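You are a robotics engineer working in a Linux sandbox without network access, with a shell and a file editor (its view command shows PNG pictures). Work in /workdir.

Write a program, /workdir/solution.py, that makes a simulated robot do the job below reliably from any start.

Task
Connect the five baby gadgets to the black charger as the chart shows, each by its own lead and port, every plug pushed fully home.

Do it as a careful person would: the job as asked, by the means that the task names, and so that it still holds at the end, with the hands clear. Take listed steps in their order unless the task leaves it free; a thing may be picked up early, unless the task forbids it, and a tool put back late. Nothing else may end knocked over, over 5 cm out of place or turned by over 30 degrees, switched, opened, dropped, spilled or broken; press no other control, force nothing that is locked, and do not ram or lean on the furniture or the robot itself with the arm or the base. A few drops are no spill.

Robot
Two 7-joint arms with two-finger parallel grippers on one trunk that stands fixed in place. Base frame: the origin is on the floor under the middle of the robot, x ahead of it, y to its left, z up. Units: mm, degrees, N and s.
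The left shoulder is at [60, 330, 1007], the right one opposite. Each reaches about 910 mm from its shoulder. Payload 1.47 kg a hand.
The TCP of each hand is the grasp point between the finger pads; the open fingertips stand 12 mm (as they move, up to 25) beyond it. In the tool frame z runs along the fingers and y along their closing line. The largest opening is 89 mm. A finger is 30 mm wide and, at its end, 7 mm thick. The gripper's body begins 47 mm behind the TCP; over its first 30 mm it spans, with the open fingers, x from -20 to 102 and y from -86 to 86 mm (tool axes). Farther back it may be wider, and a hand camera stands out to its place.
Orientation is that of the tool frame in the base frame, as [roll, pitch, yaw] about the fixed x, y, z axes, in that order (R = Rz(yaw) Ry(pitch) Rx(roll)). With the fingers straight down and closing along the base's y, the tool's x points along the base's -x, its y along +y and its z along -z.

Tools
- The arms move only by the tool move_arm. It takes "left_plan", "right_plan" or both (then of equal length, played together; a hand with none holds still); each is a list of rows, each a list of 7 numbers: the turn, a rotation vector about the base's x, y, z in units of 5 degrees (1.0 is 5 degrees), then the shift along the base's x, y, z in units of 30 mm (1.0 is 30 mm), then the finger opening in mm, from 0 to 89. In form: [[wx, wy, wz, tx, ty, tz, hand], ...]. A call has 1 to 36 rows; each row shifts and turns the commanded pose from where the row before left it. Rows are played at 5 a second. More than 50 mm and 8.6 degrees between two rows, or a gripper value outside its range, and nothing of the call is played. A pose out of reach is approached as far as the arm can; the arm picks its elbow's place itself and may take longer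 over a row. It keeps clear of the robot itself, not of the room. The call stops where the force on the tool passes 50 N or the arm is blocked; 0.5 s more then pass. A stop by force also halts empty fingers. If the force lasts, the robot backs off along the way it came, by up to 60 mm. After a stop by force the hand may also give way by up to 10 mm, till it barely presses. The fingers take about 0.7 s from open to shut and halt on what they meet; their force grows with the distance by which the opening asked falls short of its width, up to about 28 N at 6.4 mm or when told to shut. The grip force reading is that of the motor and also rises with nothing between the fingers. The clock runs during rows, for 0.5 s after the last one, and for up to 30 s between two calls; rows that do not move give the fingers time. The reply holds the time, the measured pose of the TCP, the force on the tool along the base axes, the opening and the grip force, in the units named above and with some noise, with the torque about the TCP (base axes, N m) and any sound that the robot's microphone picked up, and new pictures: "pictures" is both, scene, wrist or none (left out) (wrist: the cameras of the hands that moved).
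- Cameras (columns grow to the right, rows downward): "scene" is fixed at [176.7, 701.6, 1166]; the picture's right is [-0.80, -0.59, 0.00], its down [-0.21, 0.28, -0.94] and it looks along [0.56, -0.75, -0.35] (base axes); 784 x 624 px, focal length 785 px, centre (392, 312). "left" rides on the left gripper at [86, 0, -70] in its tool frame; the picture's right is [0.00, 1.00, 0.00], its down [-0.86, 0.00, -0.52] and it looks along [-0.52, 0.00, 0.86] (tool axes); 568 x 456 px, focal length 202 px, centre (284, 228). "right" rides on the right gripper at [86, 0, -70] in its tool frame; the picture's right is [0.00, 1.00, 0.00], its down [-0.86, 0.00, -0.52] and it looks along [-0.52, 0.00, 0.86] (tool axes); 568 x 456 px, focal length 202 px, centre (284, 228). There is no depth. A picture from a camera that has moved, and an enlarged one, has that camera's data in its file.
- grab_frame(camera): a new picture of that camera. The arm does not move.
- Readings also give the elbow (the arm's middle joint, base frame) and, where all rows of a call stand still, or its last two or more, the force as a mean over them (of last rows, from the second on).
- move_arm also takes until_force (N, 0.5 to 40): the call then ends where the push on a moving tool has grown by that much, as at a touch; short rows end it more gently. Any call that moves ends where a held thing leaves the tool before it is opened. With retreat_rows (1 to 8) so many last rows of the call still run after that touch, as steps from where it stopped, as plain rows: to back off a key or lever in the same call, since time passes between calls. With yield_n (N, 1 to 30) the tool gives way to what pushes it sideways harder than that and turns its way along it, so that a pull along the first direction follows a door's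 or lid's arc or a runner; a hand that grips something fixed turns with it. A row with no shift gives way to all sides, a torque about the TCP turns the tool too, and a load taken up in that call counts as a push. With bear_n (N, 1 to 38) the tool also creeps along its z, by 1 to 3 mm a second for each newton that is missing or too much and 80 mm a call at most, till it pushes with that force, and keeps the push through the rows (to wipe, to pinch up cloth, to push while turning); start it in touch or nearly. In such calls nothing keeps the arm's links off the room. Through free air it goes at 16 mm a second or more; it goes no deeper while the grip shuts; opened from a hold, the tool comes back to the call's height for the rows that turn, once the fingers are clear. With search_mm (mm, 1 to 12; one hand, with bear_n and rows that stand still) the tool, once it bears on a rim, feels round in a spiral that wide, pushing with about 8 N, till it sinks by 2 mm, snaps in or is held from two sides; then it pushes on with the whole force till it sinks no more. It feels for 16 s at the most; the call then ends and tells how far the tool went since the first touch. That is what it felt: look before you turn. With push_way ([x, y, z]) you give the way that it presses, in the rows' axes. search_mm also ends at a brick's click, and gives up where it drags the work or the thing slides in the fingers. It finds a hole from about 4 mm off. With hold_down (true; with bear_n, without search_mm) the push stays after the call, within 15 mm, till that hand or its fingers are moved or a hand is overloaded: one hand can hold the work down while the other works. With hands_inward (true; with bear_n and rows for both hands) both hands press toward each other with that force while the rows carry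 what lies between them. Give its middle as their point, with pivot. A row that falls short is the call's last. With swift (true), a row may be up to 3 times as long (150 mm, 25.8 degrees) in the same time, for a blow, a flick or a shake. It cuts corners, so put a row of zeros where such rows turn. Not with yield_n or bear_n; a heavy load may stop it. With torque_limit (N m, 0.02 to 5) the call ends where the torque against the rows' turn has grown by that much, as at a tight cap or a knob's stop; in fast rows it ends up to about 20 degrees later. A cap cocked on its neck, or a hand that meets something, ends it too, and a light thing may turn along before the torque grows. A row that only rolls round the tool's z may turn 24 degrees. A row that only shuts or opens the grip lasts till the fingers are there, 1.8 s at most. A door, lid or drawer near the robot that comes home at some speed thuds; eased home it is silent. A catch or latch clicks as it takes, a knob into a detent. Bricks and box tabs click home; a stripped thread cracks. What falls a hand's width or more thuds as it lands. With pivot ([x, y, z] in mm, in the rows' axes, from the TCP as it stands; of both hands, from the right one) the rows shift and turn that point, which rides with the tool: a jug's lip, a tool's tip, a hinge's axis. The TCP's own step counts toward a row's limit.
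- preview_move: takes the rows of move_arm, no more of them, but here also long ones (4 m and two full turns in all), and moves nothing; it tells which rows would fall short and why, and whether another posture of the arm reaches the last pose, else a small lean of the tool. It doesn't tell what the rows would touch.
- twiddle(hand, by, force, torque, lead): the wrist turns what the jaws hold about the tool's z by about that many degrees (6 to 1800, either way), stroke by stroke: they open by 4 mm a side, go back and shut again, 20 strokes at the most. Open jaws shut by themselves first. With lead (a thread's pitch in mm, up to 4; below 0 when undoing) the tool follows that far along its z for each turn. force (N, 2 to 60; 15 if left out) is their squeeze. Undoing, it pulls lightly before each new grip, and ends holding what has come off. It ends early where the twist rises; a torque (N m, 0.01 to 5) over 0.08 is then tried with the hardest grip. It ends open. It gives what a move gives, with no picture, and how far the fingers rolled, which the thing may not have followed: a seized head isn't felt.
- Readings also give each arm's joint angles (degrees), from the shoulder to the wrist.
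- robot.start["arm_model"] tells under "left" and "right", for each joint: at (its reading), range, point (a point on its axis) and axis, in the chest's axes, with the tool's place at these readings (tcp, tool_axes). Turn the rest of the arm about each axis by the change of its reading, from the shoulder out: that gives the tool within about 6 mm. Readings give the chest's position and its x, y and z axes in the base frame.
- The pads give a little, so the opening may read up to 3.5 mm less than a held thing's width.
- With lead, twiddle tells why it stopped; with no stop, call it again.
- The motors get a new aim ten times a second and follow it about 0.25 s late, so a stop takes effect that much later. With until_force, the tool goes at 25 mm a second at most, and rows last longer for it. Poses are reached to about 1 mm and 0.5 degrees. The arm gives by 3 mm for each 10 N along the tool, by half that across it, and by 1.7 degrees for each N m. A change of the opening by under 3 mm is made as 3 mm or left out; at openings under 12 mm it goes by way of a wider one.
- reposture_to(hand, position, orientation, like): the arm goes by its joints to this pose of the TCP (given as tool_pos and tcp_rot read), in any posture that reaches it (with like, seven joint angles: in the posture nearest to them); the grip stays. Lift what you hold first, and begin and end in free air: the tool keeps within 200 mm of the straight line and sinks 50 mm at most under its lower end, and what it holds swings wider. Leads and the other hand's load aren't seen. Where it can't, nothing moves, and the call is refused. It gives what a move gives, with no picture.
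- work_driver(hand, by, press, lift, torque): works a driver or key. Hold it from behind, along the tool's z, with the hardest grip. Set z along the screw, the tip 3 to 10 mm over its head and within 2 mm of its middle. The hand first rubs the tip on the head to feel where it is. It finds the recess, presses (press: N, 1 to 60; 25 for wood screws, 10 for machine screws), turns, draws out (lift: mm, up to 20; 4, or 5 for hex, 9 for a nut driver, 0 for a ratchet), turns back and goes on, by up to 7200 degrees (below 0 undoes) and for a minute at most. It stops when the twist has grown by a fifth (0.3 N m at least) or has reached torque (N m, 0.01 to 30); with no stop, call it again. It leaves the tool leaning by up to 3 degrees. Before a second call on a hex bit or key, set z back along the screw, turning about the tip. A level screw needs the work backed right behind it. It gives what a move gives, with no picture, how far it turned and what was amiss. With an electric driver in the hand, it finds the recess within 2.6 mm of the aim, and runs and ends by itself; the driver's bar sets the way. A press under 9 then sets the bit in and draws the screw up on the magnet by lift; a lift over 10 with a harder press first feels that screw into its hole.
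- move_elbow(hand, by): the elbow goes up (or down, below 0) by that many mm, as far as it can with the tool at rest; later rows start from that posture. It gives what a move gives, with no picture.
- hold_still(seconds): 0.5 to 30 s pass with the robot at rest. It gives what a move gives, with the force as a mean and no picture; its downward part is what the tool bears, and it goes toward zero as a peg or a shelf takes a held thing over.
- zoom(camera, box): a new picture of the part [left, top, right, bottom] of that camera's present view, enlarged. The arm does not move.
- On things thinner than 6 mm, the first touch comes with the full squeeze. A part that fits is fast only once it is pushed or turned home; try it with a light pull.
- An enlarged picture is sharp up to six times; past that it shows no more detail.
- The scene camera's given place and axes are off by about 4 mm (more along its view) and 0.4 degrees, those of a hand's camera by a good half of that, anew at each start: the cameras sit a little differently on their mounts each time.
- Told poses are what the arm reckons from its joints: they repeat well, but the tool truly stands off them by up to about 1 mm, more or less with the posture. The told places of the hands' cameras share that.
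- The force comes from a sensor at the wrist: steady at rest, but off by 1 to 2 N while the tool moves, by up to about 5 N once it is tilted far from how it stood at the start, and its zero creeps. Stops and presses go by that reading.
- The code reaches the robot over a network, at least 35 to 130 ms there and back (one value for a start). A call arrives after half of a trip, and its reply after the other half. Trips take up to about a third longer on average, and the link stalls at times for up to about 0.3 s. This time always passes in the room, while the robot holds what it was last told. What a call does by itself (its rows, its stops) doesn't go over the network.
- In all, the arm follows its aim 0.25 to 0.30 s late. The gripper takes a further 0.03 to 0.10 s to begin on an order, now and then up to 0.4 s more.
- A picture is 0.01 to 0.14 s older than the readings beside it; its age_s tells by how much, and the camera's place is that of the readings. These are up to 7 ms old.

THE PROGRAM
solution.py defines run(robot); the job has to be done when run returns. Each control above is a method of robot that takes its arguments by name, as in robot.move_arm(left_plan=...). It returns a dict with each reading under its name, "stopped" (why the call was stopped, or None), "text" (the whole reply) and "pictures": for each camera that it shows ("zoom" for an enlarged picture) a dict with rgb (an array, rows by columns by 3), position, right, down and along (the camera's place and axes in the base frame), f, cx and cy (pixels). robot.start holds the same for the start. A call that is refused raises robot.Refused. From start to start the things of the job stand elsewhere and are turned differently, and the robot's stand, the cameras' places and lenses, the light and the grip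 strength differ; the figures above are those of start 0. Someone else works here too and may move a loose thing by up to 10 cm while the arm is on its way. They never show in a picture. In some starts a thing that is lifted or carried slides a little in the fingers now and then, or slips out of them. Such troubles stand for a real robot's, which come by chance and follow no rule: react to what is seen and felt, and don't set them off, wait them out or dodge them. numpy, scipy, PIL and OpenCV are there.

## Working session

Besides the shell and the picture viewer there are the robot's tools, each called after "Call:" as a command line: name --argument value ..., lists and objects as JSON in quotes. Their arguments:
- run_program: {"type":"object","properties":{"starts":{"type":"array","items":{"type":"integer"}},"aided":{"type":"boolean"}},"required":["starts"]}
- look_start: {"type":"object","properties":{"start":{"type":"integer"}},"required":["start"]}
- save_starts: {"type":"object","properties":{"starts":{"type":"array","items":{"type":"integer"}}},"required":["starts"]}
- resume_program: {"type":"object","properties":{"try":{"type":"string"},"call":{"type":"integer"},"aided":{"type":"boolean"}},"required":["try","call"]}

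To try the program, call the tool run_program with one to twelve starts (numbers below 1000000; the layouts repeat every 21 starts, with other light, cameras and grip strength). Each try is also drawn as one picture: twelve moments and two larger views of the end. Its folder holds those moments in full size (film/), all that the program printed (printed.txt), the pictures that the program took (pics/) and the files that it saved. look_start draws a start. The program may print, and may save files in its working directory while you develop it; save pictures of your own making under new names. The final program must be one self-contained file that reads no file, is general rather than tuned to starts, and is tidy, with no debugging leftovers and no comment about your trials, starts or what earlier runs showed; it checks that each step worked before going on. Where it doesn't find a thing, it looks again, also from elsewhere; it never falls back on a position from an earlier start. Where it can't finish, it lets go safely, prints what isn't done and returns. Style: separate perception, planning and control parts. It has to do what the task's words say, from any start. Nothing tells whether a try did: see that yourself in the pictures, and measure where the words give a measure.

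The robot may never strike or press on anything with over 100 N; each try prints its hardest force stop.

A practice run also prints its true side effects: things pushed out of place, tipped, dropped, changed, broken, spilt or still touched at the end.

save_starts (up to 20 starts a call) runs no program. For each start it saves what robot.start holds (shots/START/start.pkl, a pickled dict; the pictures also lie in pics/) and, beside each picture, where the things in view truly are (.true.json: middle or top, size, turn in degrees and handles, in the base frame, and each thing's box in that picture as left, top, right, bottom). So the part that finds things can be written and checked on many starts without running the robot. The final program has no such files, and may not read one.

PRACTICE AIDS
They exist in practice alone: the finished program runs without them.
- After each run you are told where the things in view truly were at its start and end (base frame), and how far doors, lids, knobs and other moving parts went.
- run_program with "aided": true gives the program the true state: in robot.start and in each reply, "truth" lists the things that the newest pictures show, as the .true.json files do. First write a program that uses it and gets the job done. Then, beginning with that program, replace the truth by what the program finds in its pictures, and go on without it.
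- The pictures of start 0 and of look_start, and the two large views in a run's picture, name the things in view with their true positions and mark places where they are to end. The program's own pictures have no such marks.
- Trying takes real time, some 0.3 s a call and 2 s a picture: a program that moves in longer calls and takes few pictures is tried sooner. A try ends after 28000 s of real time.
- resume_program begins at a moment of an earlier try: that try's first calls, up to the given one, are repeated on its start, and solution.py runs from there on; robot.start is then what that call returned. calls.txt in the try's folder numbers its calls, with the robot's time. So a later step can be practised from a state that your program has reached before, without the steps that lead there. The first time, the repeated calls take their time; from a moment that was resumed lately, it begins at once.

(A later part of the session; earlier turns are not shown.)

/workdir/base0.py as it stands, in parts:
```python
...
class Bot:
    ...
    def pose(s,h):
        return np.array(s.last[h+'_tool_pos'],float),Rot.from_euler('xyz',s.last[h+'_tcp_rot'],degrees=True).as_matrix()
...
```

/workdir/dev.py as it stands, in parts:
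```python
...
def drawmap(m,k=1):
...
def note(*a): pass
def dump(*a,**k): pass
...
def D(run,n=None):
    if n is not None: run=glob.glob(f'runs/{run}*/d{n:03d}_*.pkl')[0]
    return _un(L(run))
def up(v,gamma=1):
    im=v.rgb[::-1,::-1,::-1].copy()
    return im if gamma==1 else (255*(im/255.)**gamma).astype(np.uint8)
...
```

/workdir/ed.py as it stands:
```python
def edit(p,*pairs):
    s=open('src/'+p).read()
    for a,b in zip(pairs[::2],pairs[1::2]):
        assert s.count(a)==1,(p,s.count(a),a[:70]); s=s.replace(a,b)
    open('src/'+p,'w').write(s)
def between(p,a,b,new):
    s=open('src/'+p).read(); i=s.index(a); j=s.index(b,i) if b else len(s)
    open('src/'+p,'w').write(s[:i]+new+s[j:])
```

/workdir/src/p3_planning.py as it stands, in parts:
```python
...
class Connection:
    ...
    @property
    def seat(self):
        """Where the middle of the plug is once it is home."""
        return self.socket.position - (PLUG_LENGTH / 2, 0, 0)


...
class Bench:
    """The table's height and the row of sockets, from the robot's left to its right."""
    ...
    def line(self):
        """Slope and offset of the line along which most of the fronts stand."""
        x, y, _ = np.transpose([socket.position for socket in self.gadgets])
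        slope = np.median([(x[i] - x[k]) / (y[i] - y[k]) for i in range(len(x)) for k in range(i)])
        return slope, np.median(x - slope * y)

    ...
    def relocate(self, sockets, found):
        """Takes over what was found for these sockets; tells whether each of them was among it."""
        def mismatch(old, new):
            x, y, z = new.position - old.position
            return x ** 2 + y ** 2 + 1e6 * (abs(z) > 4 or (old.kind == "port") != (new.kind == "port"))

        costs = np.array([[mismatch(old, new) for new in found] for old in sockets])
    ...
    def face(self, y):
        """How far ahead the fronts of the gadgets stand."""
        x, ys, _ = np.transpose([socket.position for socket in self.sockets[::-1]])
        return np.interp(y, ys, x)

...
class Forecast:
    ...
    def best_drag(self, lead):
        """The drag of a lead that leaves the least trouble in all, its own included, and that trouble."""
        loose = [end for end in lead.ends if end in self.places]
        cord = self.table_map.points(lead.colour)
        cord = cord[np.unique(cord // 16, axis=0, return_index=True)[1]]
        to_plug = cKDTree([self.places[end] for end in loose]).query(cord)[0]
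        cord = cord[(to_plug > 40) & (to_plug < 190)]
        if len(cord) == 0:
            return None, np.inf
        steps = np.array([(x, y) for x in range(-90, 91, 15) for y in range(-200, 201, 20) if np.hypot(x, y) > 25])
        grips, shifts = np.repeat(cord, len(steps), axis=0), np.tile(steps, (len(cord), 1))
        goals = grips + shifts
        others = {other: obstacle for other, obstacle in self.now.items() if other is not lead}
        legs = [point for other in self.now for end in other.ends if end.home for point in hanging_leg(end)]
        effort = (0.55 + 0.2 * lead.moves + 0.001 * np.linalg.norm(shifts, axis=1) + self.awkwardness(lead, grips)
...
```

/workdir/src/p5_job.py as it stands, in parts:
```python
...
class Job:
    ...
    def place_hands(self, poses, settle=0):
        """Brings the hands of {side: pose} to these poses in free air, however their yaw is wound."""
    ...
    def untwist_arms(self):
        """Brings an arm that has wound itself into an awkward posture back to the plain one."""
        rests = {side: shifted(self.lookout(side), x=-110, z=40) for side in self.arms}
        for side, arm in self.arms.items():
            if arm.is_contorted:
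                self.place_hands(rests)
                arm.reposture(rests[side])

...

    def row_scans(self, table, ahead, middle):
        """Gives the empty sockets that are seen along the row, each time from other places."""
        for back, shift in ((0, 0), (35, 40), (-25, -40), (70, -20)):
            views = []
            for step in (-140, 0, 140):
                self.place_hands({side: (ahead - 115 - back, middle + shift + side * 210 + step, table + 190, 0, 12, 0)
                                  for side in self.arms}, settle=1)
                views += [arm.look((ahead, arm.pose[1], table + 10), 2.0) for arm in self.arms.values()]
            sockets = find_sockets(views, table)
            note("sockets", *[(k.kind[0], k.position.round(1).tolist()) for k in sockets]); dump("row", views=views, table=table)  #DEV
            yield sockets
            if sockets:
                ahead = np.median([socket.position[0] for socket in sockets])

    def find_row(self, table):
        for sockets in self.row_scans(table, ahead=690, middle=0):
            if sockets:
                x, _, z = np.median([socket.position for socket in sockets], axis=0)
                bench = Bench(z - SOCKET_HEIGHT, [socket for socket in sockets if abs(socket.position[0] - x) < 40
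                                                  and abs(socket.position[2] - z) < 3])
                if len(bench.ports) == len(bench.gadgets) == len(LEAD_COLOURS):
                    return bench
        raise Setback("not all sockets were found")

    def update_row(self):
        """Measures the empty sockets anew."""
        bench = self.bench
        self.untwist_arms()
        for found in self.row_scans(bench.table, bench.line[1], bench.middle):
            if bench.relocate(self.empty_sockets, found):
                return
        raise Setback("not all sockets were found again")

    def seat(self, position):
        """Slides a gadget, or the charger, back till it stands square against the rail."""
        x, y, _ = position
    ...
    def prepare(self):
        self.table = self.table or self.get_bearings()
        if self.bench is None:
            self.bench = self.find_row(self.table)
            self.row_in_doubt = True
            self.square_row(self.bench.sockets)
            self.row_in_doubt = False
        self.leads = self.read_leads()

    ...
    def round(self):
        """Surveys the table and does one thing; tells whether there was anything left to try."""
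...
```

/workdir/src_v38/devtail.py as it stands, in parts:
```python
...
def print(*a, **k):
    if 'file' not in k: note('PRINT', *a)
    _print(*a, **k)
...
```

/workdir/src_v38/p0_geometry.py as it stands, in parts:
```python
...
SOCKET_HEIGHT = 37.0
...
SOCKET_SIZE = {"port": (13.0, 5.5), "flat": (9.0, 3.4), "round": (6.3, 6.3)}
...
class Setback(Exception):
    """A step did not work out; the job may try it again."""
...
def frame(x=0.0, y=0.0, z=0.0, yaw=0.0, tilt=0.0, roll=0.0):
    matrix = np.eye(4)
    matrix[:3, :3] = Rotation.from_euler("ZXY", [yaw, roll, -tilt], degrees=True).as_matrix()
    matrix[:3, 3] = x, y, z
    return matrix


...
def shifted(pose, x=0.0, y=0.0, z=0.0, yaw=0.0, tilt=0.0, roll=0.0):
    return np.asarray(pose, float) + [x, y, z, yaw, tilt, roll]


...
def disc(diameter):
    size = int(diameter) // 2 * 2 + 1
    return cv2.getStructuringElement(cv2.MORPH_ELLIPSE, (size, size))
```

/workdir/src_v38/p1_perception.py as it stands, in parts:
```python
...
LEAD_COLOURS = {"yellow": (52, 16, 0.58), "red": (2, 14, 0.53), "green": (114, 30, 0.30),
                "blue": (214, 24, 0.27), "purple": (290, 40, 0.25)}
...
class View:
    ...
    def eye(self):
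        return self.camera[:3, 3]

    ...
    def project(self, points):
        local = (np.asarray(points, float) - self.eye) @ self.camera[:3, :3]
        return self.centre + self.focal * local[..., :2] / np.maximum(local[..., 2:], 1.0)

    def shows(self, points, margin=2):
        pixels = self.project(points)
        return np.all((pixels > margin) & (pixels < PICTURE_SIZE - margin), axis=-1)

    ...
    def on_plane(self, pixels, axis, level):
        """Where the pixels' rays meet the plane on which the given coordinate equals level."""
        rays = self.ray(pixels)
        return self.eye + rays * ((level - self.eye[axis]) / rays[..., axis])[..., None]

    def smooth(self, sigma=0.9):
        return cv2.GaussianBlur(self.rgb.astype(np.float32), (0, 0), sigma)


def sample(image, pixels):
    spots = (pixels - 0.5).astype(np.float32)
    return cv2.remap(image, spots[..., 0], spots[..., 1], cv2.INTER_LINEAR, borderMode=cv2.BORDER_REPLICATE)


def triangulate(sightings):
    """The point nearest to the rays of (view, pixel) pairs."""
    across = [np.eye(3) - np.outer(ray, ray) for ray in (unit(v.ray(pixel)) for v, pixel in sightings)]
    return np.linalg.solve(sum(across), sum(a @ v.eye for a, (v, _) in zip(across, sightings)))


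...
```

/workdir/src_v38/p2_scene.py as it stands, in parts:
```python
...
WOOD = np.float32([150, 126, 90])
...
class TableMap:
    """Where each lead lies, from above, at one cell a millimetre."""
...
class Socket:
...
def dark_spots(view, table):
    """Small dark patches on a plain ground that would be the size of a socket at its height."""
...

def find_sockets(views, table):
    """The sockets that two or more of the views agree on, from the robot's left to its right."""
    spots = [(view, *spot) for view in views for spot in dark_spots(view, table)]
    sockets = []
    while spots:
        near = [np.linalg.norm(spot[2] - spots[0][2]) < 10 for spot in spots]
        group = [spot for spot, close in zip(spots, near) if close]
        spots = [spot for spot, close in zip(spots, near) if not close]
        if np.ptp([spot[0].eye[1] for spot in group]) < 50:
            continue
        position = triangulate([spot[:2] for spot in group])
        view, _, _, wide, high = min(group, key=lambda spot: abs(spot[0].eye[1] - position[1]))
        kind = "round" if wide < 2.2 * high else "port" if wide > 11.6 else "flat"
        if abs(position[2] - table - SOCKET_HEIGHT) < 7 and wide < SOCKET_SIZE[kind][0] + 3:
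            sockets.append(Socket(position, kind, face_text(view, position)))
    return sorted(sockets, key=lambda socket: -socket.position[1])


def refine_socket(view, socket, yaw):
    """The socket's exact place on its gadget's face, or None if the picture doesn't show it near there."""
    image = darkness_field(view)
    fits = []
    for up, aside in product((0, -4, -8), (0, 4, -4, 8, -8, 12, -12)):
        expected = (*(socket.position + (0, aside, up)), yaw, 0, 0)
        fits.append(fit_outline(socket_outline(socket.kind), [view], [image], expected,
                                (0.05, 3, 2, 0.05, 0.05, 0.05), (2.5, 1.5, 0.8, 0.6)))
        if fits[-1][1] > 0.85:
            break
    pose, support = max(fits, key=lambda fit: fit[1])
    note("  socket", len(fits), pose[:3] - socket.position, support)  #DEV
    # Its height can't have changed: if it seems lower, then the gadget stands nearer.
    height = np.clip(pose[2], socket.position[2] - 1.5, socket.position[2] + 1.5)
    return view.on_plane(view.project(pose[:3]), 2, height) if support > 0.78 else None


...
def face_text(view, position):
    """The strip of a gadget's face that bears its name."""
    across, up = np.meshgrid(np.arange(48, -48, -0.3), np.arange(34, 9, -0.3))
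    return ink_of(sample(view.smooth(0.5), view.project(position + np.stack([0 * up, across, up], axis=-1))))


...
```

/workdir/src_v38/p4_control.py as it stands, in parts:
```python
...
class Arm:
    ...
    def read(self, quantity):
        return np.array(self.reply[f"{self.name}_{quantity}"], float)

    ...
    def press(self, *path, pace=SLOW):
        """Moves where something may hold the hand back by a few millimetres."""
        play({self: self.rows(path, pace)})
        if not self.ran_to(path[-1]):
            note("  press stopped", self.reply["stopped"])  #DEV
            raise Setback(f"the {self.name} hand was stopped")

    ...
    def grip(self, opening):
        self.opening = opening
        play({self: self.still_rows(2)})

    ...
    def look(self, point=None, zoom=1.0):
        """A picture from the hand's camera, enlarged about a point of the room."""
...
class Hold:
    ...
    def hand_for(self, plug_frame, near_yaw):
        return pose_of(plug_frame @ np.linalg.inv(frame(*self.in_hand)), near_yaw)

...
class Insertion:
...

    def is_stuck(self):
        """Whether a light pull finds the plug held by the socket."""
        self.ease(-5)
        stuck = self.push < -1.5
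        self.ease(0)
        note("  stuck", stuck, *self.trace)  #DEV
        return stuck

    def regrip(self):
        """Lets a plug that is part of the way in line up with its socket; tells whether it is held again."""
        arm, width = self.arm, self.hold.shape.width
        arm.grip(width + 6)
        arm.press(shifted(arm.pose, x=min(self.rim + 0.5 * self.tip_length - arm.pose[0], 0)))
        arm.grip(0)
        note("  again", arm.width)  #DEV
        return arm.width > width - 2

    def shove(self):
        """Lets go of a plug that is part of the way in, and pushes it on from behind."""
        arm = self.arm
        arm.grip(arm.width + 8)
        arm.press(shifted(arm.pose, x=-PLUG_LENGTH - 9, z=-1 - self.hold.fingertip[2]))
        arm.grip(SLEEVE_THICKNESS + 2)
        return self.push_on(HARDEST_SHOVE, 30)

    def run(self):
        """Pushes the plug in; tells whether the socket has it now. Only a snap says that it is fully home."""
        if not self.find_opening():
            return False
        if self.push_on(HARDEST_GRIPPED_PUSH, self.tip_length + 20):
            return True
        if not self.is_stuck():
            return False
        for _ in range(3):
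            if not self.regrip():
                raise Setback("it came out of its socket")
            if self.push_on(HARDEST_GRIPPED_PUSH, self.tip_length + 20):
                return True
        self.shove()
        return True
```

View /workdir/v/a.png

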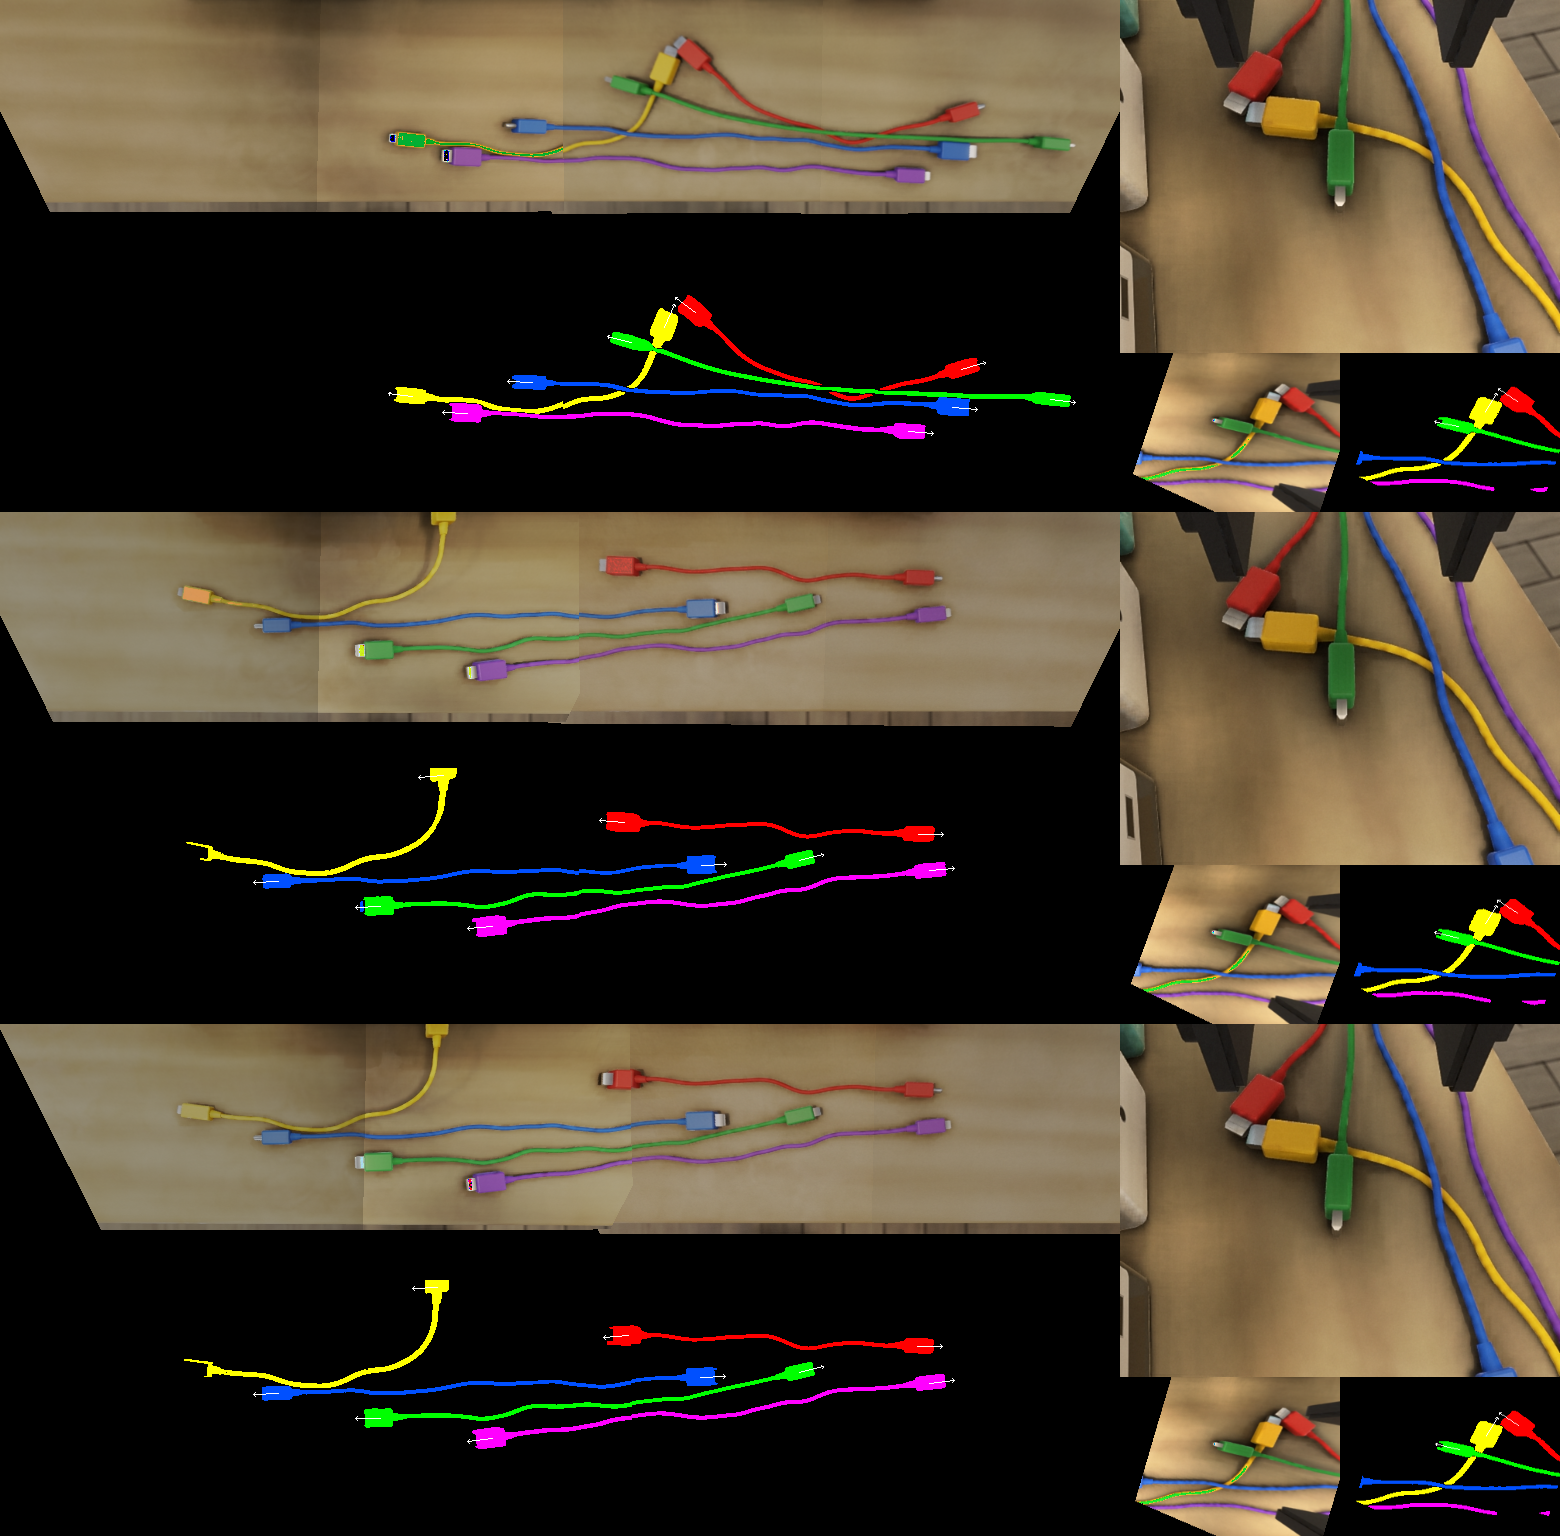

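```bash
cd /workdir; cat > e.py <<'EOF'
from ed import *
between('p4_control.py','    def is_stuck(self):','    def shove(self):','''    def regrip(self):
        """Lets a plug that is part of the way in line up with its socket; tells whether it is held again."""
        arm, hold = self.arm, self.hold
        arm.grip(hold.shape.width + 8)
        plug, hold.in_hand = frame(*hold.plug), shifted(hold.in_hand, roll=-hold.in_hand[5])
        square = hold.hand_for(plug, arm.pose[3])
        arm.press(shifted(square, x=min(self.rim + 0.5 * self.tip_length - square[0], 0)))
        arm.grip(0)
        note("  again", arm.width)  #DEV
        return arm.width > hold.shape.width - 2

''')
edit('p4_control.py','''        if not self.is_stuck():
            return False
        for _ in range(3):
            if not self.regrip():
                raise Setback("it came out of its socket")
''','''        # Drawing the plug back now would take the gadget along.
        for _ in range(3):
            if not self.regrip():
                raise Setback("it did not stay in its socket")
''')
between('p2_scene.py','def find_sockets','def refine_socket','''def agreed_spots(views, table):
    """For each socket that two or more of the views agree on: its (view, pixel) pairs, its height and its kind."""
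    spots = [(view, *spot) for view in views for spot in dark_spots(view, table)]
    while spots:
        near = [np.linalg.norm(spot[2] - spots[0][2]) < 10 for spot in spots]
        group = [spot for spot, close in zip(spots, near) if close]
        spots = [spot for spot, close in zip(spots, near) if not close]
        if np.ptp([spot[0].eye[1] for spot in group]) < 50:
            continue
        sightings = [spot[:2] for spot in group]
        _, y, height = triangulate(sightings)
        _, _, _, wide, high = min(group, key=lambda spot: abs(spot[0].eye[1] - y))
        kind = "round" if wide < 2.2 * high else "port" if wide > 11.6 else "flat"
        if abs(height - table - SOCKET_HEIGHT) < 6 and wide < SOCKET_SIZE[kind][0] + 3:
            yield sightings, height, kind


def table_under_sockets(scans, table):
    """The table's exact height from the sockets above it; each scan is of one camera, whose errors then cancel."""
    heights = [height for views in scans for _, height, _ in agreed_spots(views, table)]
    return np.median(heights) - SOCKET_HEIGHT if heights else table


def find_sockets(views, table):
    """The sockets in the views, from the robot's left to its right."""
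    sockets = []
    for sightings, _, kind in agreed_spots(views, table):
        position = np.mean([view.on_plane(pixel, 2, table + SOCKET_HEIGHT) for view, pixel in sightings], axis=0)
        view = min((view for view, _ in sightings), key=lambda view: abs(view.eye[1] - position[1]))
        sockets.append(Socket(position, kind, face_text(view, position)))
    return sorted(sockets, key=lambda socket: -socket.position[1])


''')
EOF
python e.py; cat > t.py <<'EOF'
from dev import *
import os
for r in sorted(glob.glob('runs/03[039]_*')+glob.glob('runs/02[89]_*')):
    fs=sorted(glob.glob(r+'/d*_row.pkl'))
    if not fs or 'cal' not in ' '.join(os.listdir(r)): continue
    d=D(fs[0]); views,t0=d['views'],d['table']
    t=table_under_sockets([views[0::2],views[1::2]],t0)
    so=find_sockets(views,t)
    x=np.median([s.position[0] for s in so]); so1=[s for s in so if abs(s.position[0]-x)<40]
    out=f"{os.path.basename(r)} t0 {t0-740:.1f} t {t-740:.1f} first {len(so)}/{len(so1)} {''.join(s.kind[0] for s in so1)}"
    for f in fs[1:3]:
        d=D(f); so=find_sockets(d['views'],t); P=np.array([s.position for s in so]); x0=688 if np.median(P[:,0])<710 else 738
        out+=f" | {''.join(s.kind[0] for s in so)} {(P[:,0]-x0).min():.1f}..{(P[:,0]-x0).max():.1f}"
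    print(out)
EOF
python t.py; cat t_masks.py
```

```text
028_start204 t0 2.0 t 0.5 first 9/9 fppppprff | rfppppprff -26.3..2.5 | rfppppprff 1.1..2.9
028_start217 t0 0.1 t -0.5 first 10/10 rfppppprff | rfppppprff 1.5..2.2
028_start218 t0 1.7 t 0.2 first 10/10 rfppppprff | rfppppprff 0.9..1.4
028_start225 t0 0.6 t -0.8 first 9/9 fppppprff | rfppppprff -27.3..2.2 | rfppppprff 0.9..2.5
028_start228 t0 -2.8 t 0.0 first 10/10 rfppppprff | rfppppprff 1.3..2.3
028_start245 t0 0.2 t 0.6 first 9/9 fppppprff | rfppppprff -36.7..1.5 | rfppppprff 1.4..2.3
028_start250 t0 1.6 t -0.2 first 10/10 rfppppprff | rfppppprff 0.6..1.7 | rfppppprff 0.0..1.5
028_start262 t0 2.9 t 0.2 first 10/10 rfppppprff | rfppppprff 0.1..2.2
028_start265 t0 3.2 t 0.1 first 10/10 rfppppprff | rfppppprff 0.1..1.3
028_start268 t0 -0.6 t 0.1 first 10/10 rfppppprff | rfppppprff -0.5..1.0
028_start290 t0 -0.2 t 0.8 first 10/10 rfppppprff | rfppppprff 0.7..3.1
028_start76 t0 1.1 t 0.1 first 10/10 rfppppprff | rfpprppprff -21.0..65.4 | rfppppprff 1.4..2.2
029_start204 t0 2.4 t 0.7 first 9/9 fppppprff | rfppppprff -26.7..2.3 | rfppppprff 1.8..2.8
029_start217 t0 0.5 t -0.1 first 10/10 rfppppprff | rfppppprff -1.1..1.7 | rfppppprff 1.3..2.3
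029_start222 t0 2.8 t -0.5 first 10/10 rfppppprff | rfppppprff 1.6..3.3
029_start228 t0 -1.8 t 0.2 first 10/10 rfppppprff | rfppppprff 1.2..2.0
029_start233 t0 -1.7 t -0.3 first 11/10 rfppppprff | rfppppprff 1.8..2.6
029_start241 t0 1.2 t -0.2 first 10/10 rfppppprff | rfppppprff -2.0..1.7
029_start262 t0 3.8 t 0.2 first 10/10 rfppppprff | rfppppprff 0.0..2.5
029_start271 t0 -1.4 t 0.3 first 10/10 rfppppprff | rfppppprff -6.1..2.3 | rfppppprff 0.0..2.5
029_start281 t0 -1.7 t 0.0 first 10/10 rfppppprff | rfppppprff 0.8..2.5
029_start291 t0 0.5 t -0.3 first 10/10 rfppppprff | rfppppprff 0.2..1.5
029_start295 t0 -1.4 t 1.4 first 10/10 rfppppprff | rfppppprff -0.5..1.2
029_start299 t0 1.4 t 0.2 first 10/10 rfppppprff | rfppppprff 1.7..3.7 | rfppppprff 1.7..3.6
030_start204 t0 1.9 t 0.5 first 9/9 fppppprff | rfppppprff -26.3..2.2 | rfppppprff 1.3..2.8
030_start217 t0 0.0 t -0.1 first 10/10 rfppppprff | rfppppprff 1.3..1.9
030_start233 t0 -1.1 t -0.5 first 10/10 rfppppprff | rfppppprff 1.7..2.2
030_start281 t0 -1.7 t 0.2 first 10/10 rfppppprff | rfppppprff 0.2..2.1
030_start295 t0 -1.2 t 1.0 first 10/10 rfppppprff | rfppppprff 0.3..1.6
030_start299 t0 1.5 t 0.6 first 10/10 rfppppprff | rfppppprff 1.3..3.2
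030_start336 t0 1.2 t 0.5 first 11/10 rfppppprff | rfppppprff 1.7..2.0
030_start339 t0 -1.1 t 0.4 first 10/10 rfppppprff | rfppppprff -7.6..0.4 | rfppppprff -0.5..0.5
030_start340 t0 0.6 t -0.4 first 10/10 rfppppprff | rfppppprff 0.8..1.9
030_start342 t0 -1.4 t 0.3 first 10/10 rfppppprff | rfppppprff 0.1..2.0
030_start345 t0 -1.1 t 0.1 first 10/10 rfppppprff | rfppppprff 1.5..2.0
030_start347 t0 4.0 t -0.1 first 10/10 rfppppprff | rfppppprff 1.4..3.2 | rfppppprff 1.6..3.5
033_start346 t0 1.6 t 0.3 first 10/10 rfppppprff | rfppppprff 1.9..2.5
033_start348 t0 -0.3 t 0.3 first 10/10 rfppppprff | rfppppprff 0.3..1.8
033_start349 t0 2.7 t -0.3 first 10/10 rfppppprff | rfppppprff 0.8..1.8
033_start350 t0 -1.5 t 0.3 first 9/9 fppppprff | rfppppprff -38.3..0.3 | rfppppprff 1.0..2.0
033_start352 t0 -1.3 t 0.2 first 10/10 rfppppprff | rfppppprff -2.3..2.7
033_start353 t0 -1.9 t -0.4 first 10/10 rfppppprff | rfppppprff 1.6..2.6
033_start354 t0 -3.0 t 0.3 first 10/10 rfppppprff | rfppppprff 0.8..1.8
033_start355 t0 0.5 t 0.3 first 10/10 rfppppprff | rfppppprff 1.5..2.0
033_start356 t0 -0.2 t -0.2 first 10/10 rfppppprff | rfppppprff 1.4..2.1
033_start358 t0 -3.2 t -0.2 first 10/10 rfppppprff | rfppppprff -4.6..1.9 | rfpppppprff 1.4..40.6
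033_start364 t0 3.2 t 0.5 first 10/10 rfppppprff | rfppppprff 0.4..2.5 | rfppppprff 0.7..1.9
033_start368 t0 -3.1 t -0.7 first 11/10 rfppppprff | rfppppprff 1.5..2.5
039_start1011 t0 -2.0 t -0.3 first 11/10 rfppppprff | rfppppprff -1.0..1.2
039_start1013 t0 -0.7 t 0.2 first 10/10 rfppppprff | rfpprppprff 1.3..80.6
039_start1020 t0 1.1 t 0.6 first 10/10 rfppppprff | rfppppprff -0.1..1.1
039_start1021 t0 3.2 t 0.7 first 10/10 rfppppprff | rfppppprff 2.0..4.0
039_start1022 t0 1.5 t -0.4 first 9/9 fppppprff | rfppppprff -37.1..0.8 | rfppppprff 0.0..1.8
039_start1023 t0 1.0 t 0.1 first 9/9 fppppprff | rfppppprff -26.0..1.0 | rfppppprff 1.7..3.1
039_start1024 t0 1.4 t -0.3 first 10/10 rfppppprff | rfppppprff -1.5..2.4 | rfppppprff -1.3..2.5
039_start1025 t0 1.7 t 0.1 first 10/10 rfppppprff | rfppppprff 1.0..2.6
039_start1026 t0 1.7 t 0.3 first 10/10 rfppppprff | rfppppprff 0.4..1.6
039_start1027 t0 -1.2 t 0.3 first 10/10 rfppppprff | rfppppprff 1.3..2.7
039_start1028 t0 -1.0 t 0.1 first 10/10 rfppppprff | rfppppprff 1.1..2.0
039_start1029 t0 2.5 t 0.1 first 10/10 rfppppprff | rfppppprff 0.7..1.5
exec(open('dev.py').read())
import os
def maps(pattern):
    for f in sorted(glob.glob(pattern)):
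        d=D(f); b=d['bench']; face=b.face(b.middle)
        m=TableMap(d['views'],b.table,(face-260,b.middle-560),(face-4,b.middle+560))
        yield f,d,m
if __name__=='__main__':
    os.makedirs('/tmp/maps',exist_ok=True)
    for f,d,m in maps(f'runs/{sys.argv[1]}*/d*_survey.pkl'):
        miss=[]
        for l in d['leads']:
            want=sum(not e.home for e in l.ends)
            seen=[s for s in m.plugs(l.colour) if not any(e.home and m.shadows(s,e.seat) for e in l.ends)]
            if len(seen)!=want: miss.append(f'{l.colour[0]}{len(seen)-want:+d}')
        if miss: print(f[5:-11],*miss,end=' | ',flush=True)
```

```bash
cd /workdir; cat > e.py <<'EOF'
from ed import *
between('p5_job.py','    def row_scans','    def seat(self','''    def row_scans(self, table, ahead, middle):
        """Gives the table's height and the empty sockets that are seen along the row, each time from other places."""
        for back, shift in ((0, 0), (35, 40), (-25, -40), (70, -20)):
            views = []
            for step in (-140, 0, 140):
                self.place_hands({side: (ahead - 115 - back, middle + shift + side * 210 + step, table + 190, 0, 12, 0)
                                  for side in self.arms}, settle=1)
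                views += [arm.look((ahead, arm.pose[1], table + 10), 2.0) for arm in self.arms.values()]
            if self.bench is None:
                table = table_under_sockets([views[0::2], views[1::2]], table)
            sockets = find_sockets(views, table)
            note("sockets", table, *[(k.kind[0], k.position[:2].round(1).tolist()) for k in sockets]); dump("row", views=views, table=table)  #DEV
            yield table, sockets
            if sockets:
                ahead = np.median([socket.position[0] for socket in sockets])

    def find_row(self):
        for table, sockets in self.row_scans(self.table, ahead=690, middle=0):
            if sockets:
                ahead = np.median([socket.position[0] for socket in sockets])
                bench = Bench(table, [socket for socket in sockets if abs(socket.position[0] - ahead) < 40])
                if len(bench.ports) == len(bench.gadgets) == len(LEAD_COLOURS):
                    return bench
        raise Setback("not all sockets were found")

    def update_row(self):
        """Measures the empty sockets anew."""
        bench = self.bench
        self.untwist_arms()
        for _, found in self.row_scans(bench.table, bench.line[1], bench.middle):
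            if bench.relocate(self.empty_sockets, found):
                return
        raise Setback("not all sockets were found again")

''')
edit('p5_job.py','self.find_row(self.table)','self.find_row()')
edit('p3_planning.py','''            x, y, z = new.position - old.position
            return x ** 2 + y ** 2 + 1e6 * (abs(z) > 4 or (old.kind == "port") != (new.kind == "port"))
''','''            x, y, _ = new.position - old.position
            return x ** 2 + y ** 2 + 1e6 * (x > 55 or (old.kind == "port") != (new.kind == "port"))
''',
'cord = cord[(to_plug > 40) & (to_plug < 190)]','cord = cord[(to_plug > 48) & (to_plug < 190)]')
EOF
python e.py; cat > t.py <<'EOF'
from dev import *
for r,k in (('028_start76',1),('033_start358',2),('039_start1013',1),('033_start368',0),('039_start1011',0),('029_start233',0),('030_start336',0)):
    fs=sorted(glob.glob('runs/'+r+'/d*_row.pkl')); d=D(fs[k])
    for s,h,kind in agreed_spots(d['views'],740):
        p=np.mean([v.on_plane(px,2,777) for v,px in s],axis=0)
        if abs(p[0]-680)>25: print(r,kind,p,round(h-777,1),len(s))
EOF
python t.py; time python t_masks.py 039 > /tmp/m_before.txt; cat /tmp/m_before.txt
```

```text
028_start76 round [753.59  47.71 777.  ] -2.9 2
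033_start358 round [739.59 -85.63 777.  ] -1.7 3
033_start358 port [739.16  -3.5  777.  ] -2.7 3
033_start358 port [739.65  35.67 777.  ] -1.9 3
033_start358 port [739.58  73.68 777.  ] -2.2 3
033_start358 port [739.46 111.38 777.  ] -2.4 3
033_start358 port [739.95 150.63 777.  ] 0.2 2
033_start358 flat [740.07 243.39 777.  ] 0.1 3
033_start358 flat [ 739.21 -198.91  777.  ] -0.8 3
033_start358 flat [ 739.25 -318.99  777.  ] -0.1 2
033_start358 round [740.46 359.15 777.  ] -0.0 2
033_start358 port [778.34  92.99 777.  ] -3.0 2
039_start1013 round [768.92 102.37 777.  ] -2.7 2
033_start368 round [766.48 113.36 777.  ] -3.3 2
039_start1011 flat [ 771.53 -261.91  777.  ] -1.1 2
029_start233 round [792.26 258.43 777.  ] -1.4 2
030_start336 port [719.71   8.82 777.  ] 0.1 3
030_start336 port [721.82  46.93 777.  ] 0.3 3
030_start336 port [723.79  85.12 777.  ] 0.4 3
030_start336 flat [723.15 248.7  777.  ] 0.9 3
030_start336 port [725.86 123.   777.  ] 0.3 3
030_start336 port [727.68 161.16 777.  ] 0.5 3
030_start336 round [739.43 -83.88 777.  ] -0.2 3
030_start336 round [771.94 -67.09 777.  ] -1.2 2
030_start336 flat [ 721.65 -303.27  777.  ] -0.3 2
030_start336 flat [ 739.11 -193.01  777.  ] 0.4 3
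030_start336 round [734.37 363.26 777.  ] 1.4 2
039_start1011/d012 b-1 | 039_start1011/d016 b-1 | 039_start1011/d021 b-1 | 039_start1011/d025 b-1 | 039_start1024/d037 y+2 b+2 g-1 | 039_start1024/d038 y+1 b+2 g-1 | 039_start1024/d039 y+1 b+1 g-1 | 039_start1024/d040 y+1 g-1 | 039_start1024/d041 y+1 g-1 r-1 | 039_start1024/d046 g-1 | 039_start1024/d051 y+1 b-1 | 039_start1024/d052 g-1 | 039_start1024/d054 y+1 g-1 r-1 | 039_start1024/d056 y+1 b-1 | 039_start1024/d061 y+1 | 039_start1024/d062 y+1 | 039_start1024/d067 y+1 | 039_start1024/d068 y+1 r-1 | 039_start1024/d069 y+1 r-1 | 039_start1024/d071 y+1 b+1 g-1 | 039_start1024/d073 y+1 | 039_start1024/d074 y+1 | 039_start1024/d075 y+1 | 039_start1024/d076 y+1 | 039_start1024/d078 y+1 r-1 | 039_start1024/d083 y+1 | 039_start1025/d010 y-1 | 039_start1025/d012 y-1 | 039_start1025/d013 y-1 | 
real	0m58.568s
user	0m54.181s
sys	0m5.473s
```

```bash
cd /workdir; cat > e.py <<'EOF'
from ed import *
edit('p3_planning.py','''            x, y, _ = new.position - old.position
            return x ** 2 + y ** 2 + 1e6 * (x > 55 or (old.kind == "port") != (new.kind == "port"))
''','''            return np.sum((new.position - old.position) ** 2) + 1e6 * ((old.kind == "port") != (new.kind == "port"))
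''')
EOF
python e.py; cat > t.py <<'EOF'
from dev import *
ims=[]
for r,n in (('039_start1011',12),('039_start1011',16),('039_start1011',25)):
    d=D(r,n); b=d['bench']; face=b.face(b.middle)
    m=TableMap(d['views'],b.table,(face-260,b.middle-560),(face-4,b.middle+560))
    a,c=drawmap(m); ims+= [a,c]
    if n==12: V=np.vstack([cv2.resize(up(v),(478,384)) for v in d['views']])
A=np.vstack(ims)
cv2.imwrite('v/a.png',np.hstack([A,V[:len(A)]]))
EOF
python t.py; grep -n "survey l\|survey s\|hidden" runs/039_start1011/log.txt | cut -c1-220 | head -14
```

```text
26:[58 85s] survey ly[644, 65, -81]19 sy[606, 359, 99]15 lb[592, -136, -94]18 sb[634, 284, 78]15 lg[558, 208, 94]18 sg[584, -213, -85]14 lr[635, -18, 78]19 sr[604, -306, -94]14 lp[532, 22, 91]17 sp[528, -419, -91]14
37:[96 150s] survey ly[644, 65, -81]19 sy[607, 359, 99]15 lb[503, 52, -96]18 sb[526, 475, 89]14 lg[558, 208, 94]18 sg[584, -213, -84]14 lr[636, -18, 78]19 sr[605, -306, -96]14 lp[534, 21, 89]17 sp[528, -419, -91]13
58:[136 206s] survey ly[644, 64, -81]19 sy[607, 358, 94]15 lb[503, 51, -96]18 lg[558, 208, 94]18 sg[584, -213, -85]14 lr[637, 24, 32]24 lp[534, 21, 87]17 sp[528, -419, -92]14
59:[136 206s]   hidden small blue plug [532.7 492.4]
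80:[178 258s] survey ly[644, 66, -82]20 sy[606, 358, 95]15 sb[526, 471, 92]14 lg[558, 209, 92]18 sg[584, -213, -85]14 lp[535, 22, 88]17 sp[528, -419, -91]14
81:[178 258s]   hidden large blue plug [510.6  32.4]
89:[200 292s] survey ly[644, 64, -82]19 sy[607, 358, 98]15 lb[503, 9, -94]18 sb[524, 433, 90]14 lg[558, 208, 94]18 sg[584, -213, -85]14 lp[534, 21, 86]18 sp[528, -419, -91]14
110:[237 336s] survey ly[644, 65, -80]19 sy[607, 358, 97]16 sb[524, 433, 89]14 lg[557, 106, 86]18 lp[534, 22, 88]17 sp[528, -419, -91]14
111:[237 336s]   hidden large blue plug [493.6  -9.6]
133:[277 388s] survey ly[644, 65, -82]20 sy[606, 359, 96]15 sb[523, 434, 91]14 lp[534, 22, 88]17 sp[528, -419, -91]14
134:[277 388s]   hidden large blue plug [493.6  -9.6]
142:[300 426s] survey ly[644, 64, -80]19 sy[607, 357, 97]15 lb[516, -88, -93]18 sb[524, 334, 92]14 lp[536, 21, 92]18 sp[528, -419, -91]14
163:[342 476s] survey sy[582, 323, 73]15 lb[516, -88, -92]18 sb[524, 334, 92]14 lp[536, 21, 92]17 sp[528, -419, -91]14
184:[379 524s] survey lb[516, -88, -91]18 sb[524, 334, 92]14 lp[536, 22, 91]17 sp[528, -419, -91]14
```

View /workdir/v/a.png

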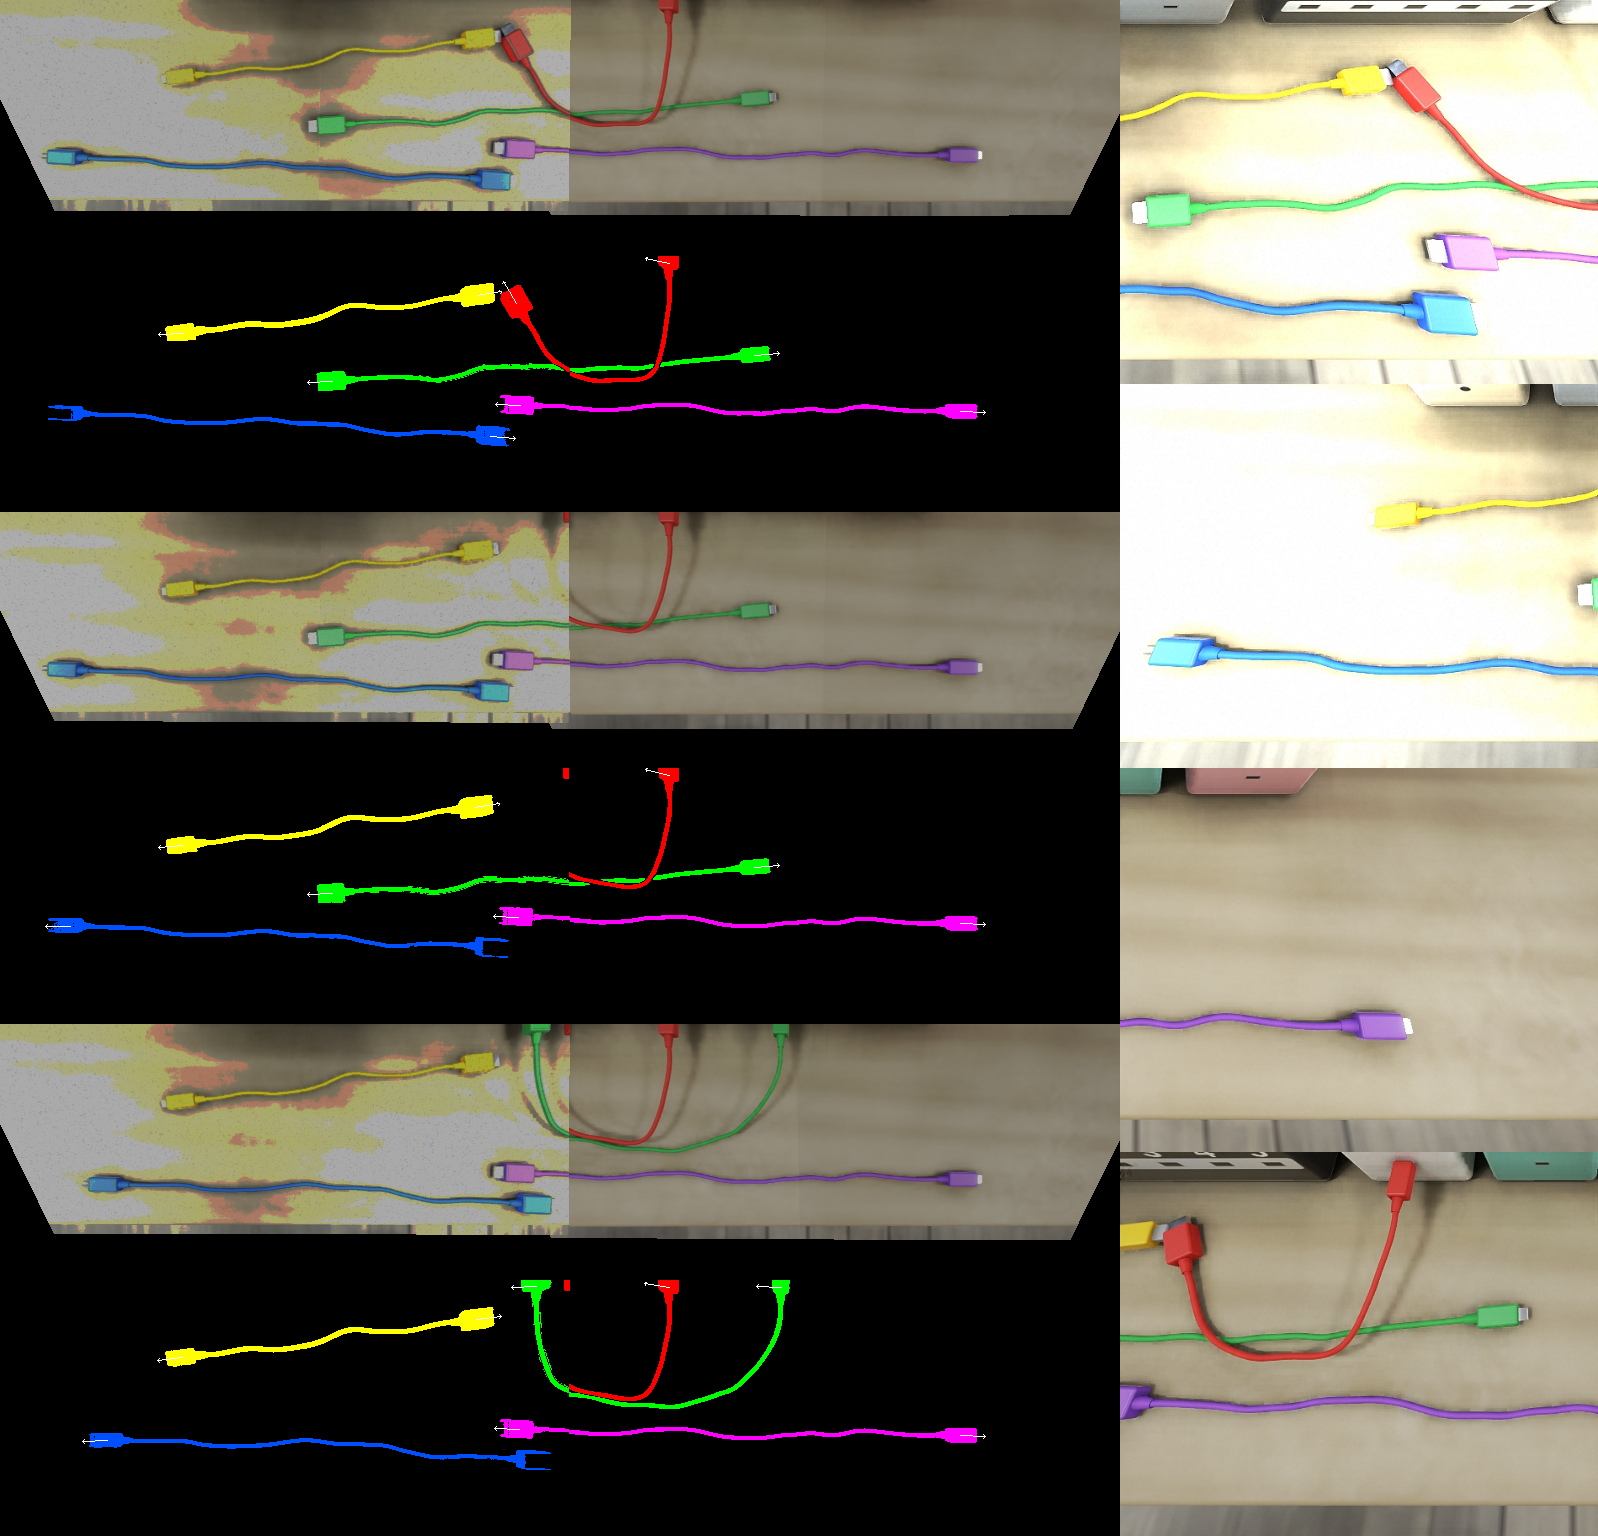

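```bash
cd /workdir; cat > t.py <<'EOF'
from dev import *
import os
def balanced_of(m,views,table):
    xs,ys=np.meshgrid(np.arange(m.rgb.shape[0])+m.origin[0],np.arange(m.rgb.shape[1])+m.origin[1],indexing='ij')
    P=np.stack([xs,ys,np.full(xs.shape,table+5.0)],-1); B=np.zeros_like(m.rgb)
    for i,v in enumerate(views):
        part=(m.source==i)&v.shows(P)
        if part.any():
            c=sample(v.smooth(max(0.5,0.4*v.focal/(v.eye[2]-table))),v.project(P))[part]; B[part]=c*WOOD/np.median(c,axis=0)
    return B
for r in sorted(glob.glob('runs/03[039]_*')+glob.glob('runs/02[78]_*')):
    fs=sorted(glob.glob(r+'/d*_survey.pkl'))
    out=[]
    for f in fs[0:6:2]:
        d=D(f); b=d['bench']; face=b.face(b.middle)
        m=TableMap(d['views'],b.table,(face-260,b.middle-560),(face-4,b.middle+560))
        h,s,v=cv2.split(cv2.cvtColor(balanced_of(m,d['views'],b.table)/255,cv2.COLOR_RGB2HSV))
        far=cv2.dilate(m.masks['yellow'].astype(np.uint8),disc(9))==0
        o=[]
        for lo,ls in ((44,.45),(46,.45),(46,.42)):
            k=((h>lo)&(h<64)&(s>ls)&(s*v>0.2*ls)).astype(np.uint8)
            k=cv2.morphologyEx(k,cv2.MORPH_OPEN,disc(5))>0
            o.append(int((k&far).sum()))
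        out.append(o)
    if np.any(out): print(os.path.basename(r),out)
EOF
time python t.py
```

```text
028_start290 [[0, 0, 0], [0, 0, 0], [4, 0, 0]]
039_start1025 [[0, 0, 0], [0, 0, 0], [167, 0, 0]]
real	1m0.552s
user	0m56.175s
sys	0m5.604s
```

```bash
cd /workdir; cat > t2.py <<'EOF'
exec(open('t.py').read().split('for r in sorted')[0])
for n,p in ((10,(601,391)),(12,(595,392)),(13,(590,393))):
    d=D('039_start1025',n); b=d['bench']; face=b.face(b.middle)
    m=TableMap(d['views'],b.table,(face-260,b.middle-560),(face-4,b.middle+560))
    B=balanced_of(m,d['views'],b.table); H=cv2.cvtColor(B/255,cv2.COLOR_RGB2HSV)
    i,j=(np.array(p)-m.origin).astype(int)
    print(n,'plug',np.median(H[i-3:i+4,j-8:j+8].reshape(-1,3),axis=0),'raw',np.median(m.rgb[i-3:i+4,j-8:j+8].reshape(-1,3),axis=0),'wood',np.median(H[i+15:i+30,j-8:j+8].reshape(-1,3),axis=0))
for r in sorted(glob.glob('runs/03[039]_*')+glob.glob('runs/02[78]_*')):
    fs=sorted(glob.glob(r+'/d*_survey.pkl'))
    out=[]
    for f in fs[0:6:2]:
        d=D(f); b=d['bench']; face=b.face(b.middle)
        m=TableMap(d['views'],b.table,(face-260,b.middle-560),(face-4,b.middle+560))
        h,s,v=cv2.split(cv2.cvtColor(balanced_of(m,d['views'],b.table)/255,cv2.COLOR_RGB2HSV))
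        near=cv2.dilate(m.masks['yellow'].astype(np.uint8),disc(27))>0
        far=cv2.dilate(m.masks['yellow'].astype(np.uint8),disc(7))==0
        o=[]
        for lo,ls,lv in ((42,.45,.66),(42,.48,.66),(40,.48,.7),(43,.45,.6)):
            k=((h>lo)&(h<64)&(s>ls)&(v>lv)).astype(np.uint8)
            k=cv2.morphologyEx(k,cv2.MORPH_OPEN,disc(5))>0
            o.append(int((k&far).sum()))
        out.append(o)
    if np.any(out): print(os.path.basename(r),out)
EOF
time python t2.py
```

```text
10 plug [44.2   0.55  0.68] raw [218.17 150.95  86.12] wood [35.89  0.45  0.57]
12 plug [43.14  0.52  0.7 ] raw [165.25 153.75  92.27] wood [35.97  0.41  0.58]
13 plug [44.95  0.53  0.67] raw [214.83 150.95  88.93] wood [35.68  0.41  0.58]
028_start290 [[0, 0, 0, 0], [0, 0, 0, 0], [26, 11, 9, 26]]
039_start1025 [[0, 0, 0, 0], [0, 0, 0, 0], [193, 193, 0, 202]]
real	0m57.223s
user	0m53.371s
sys	0m4.973s
```

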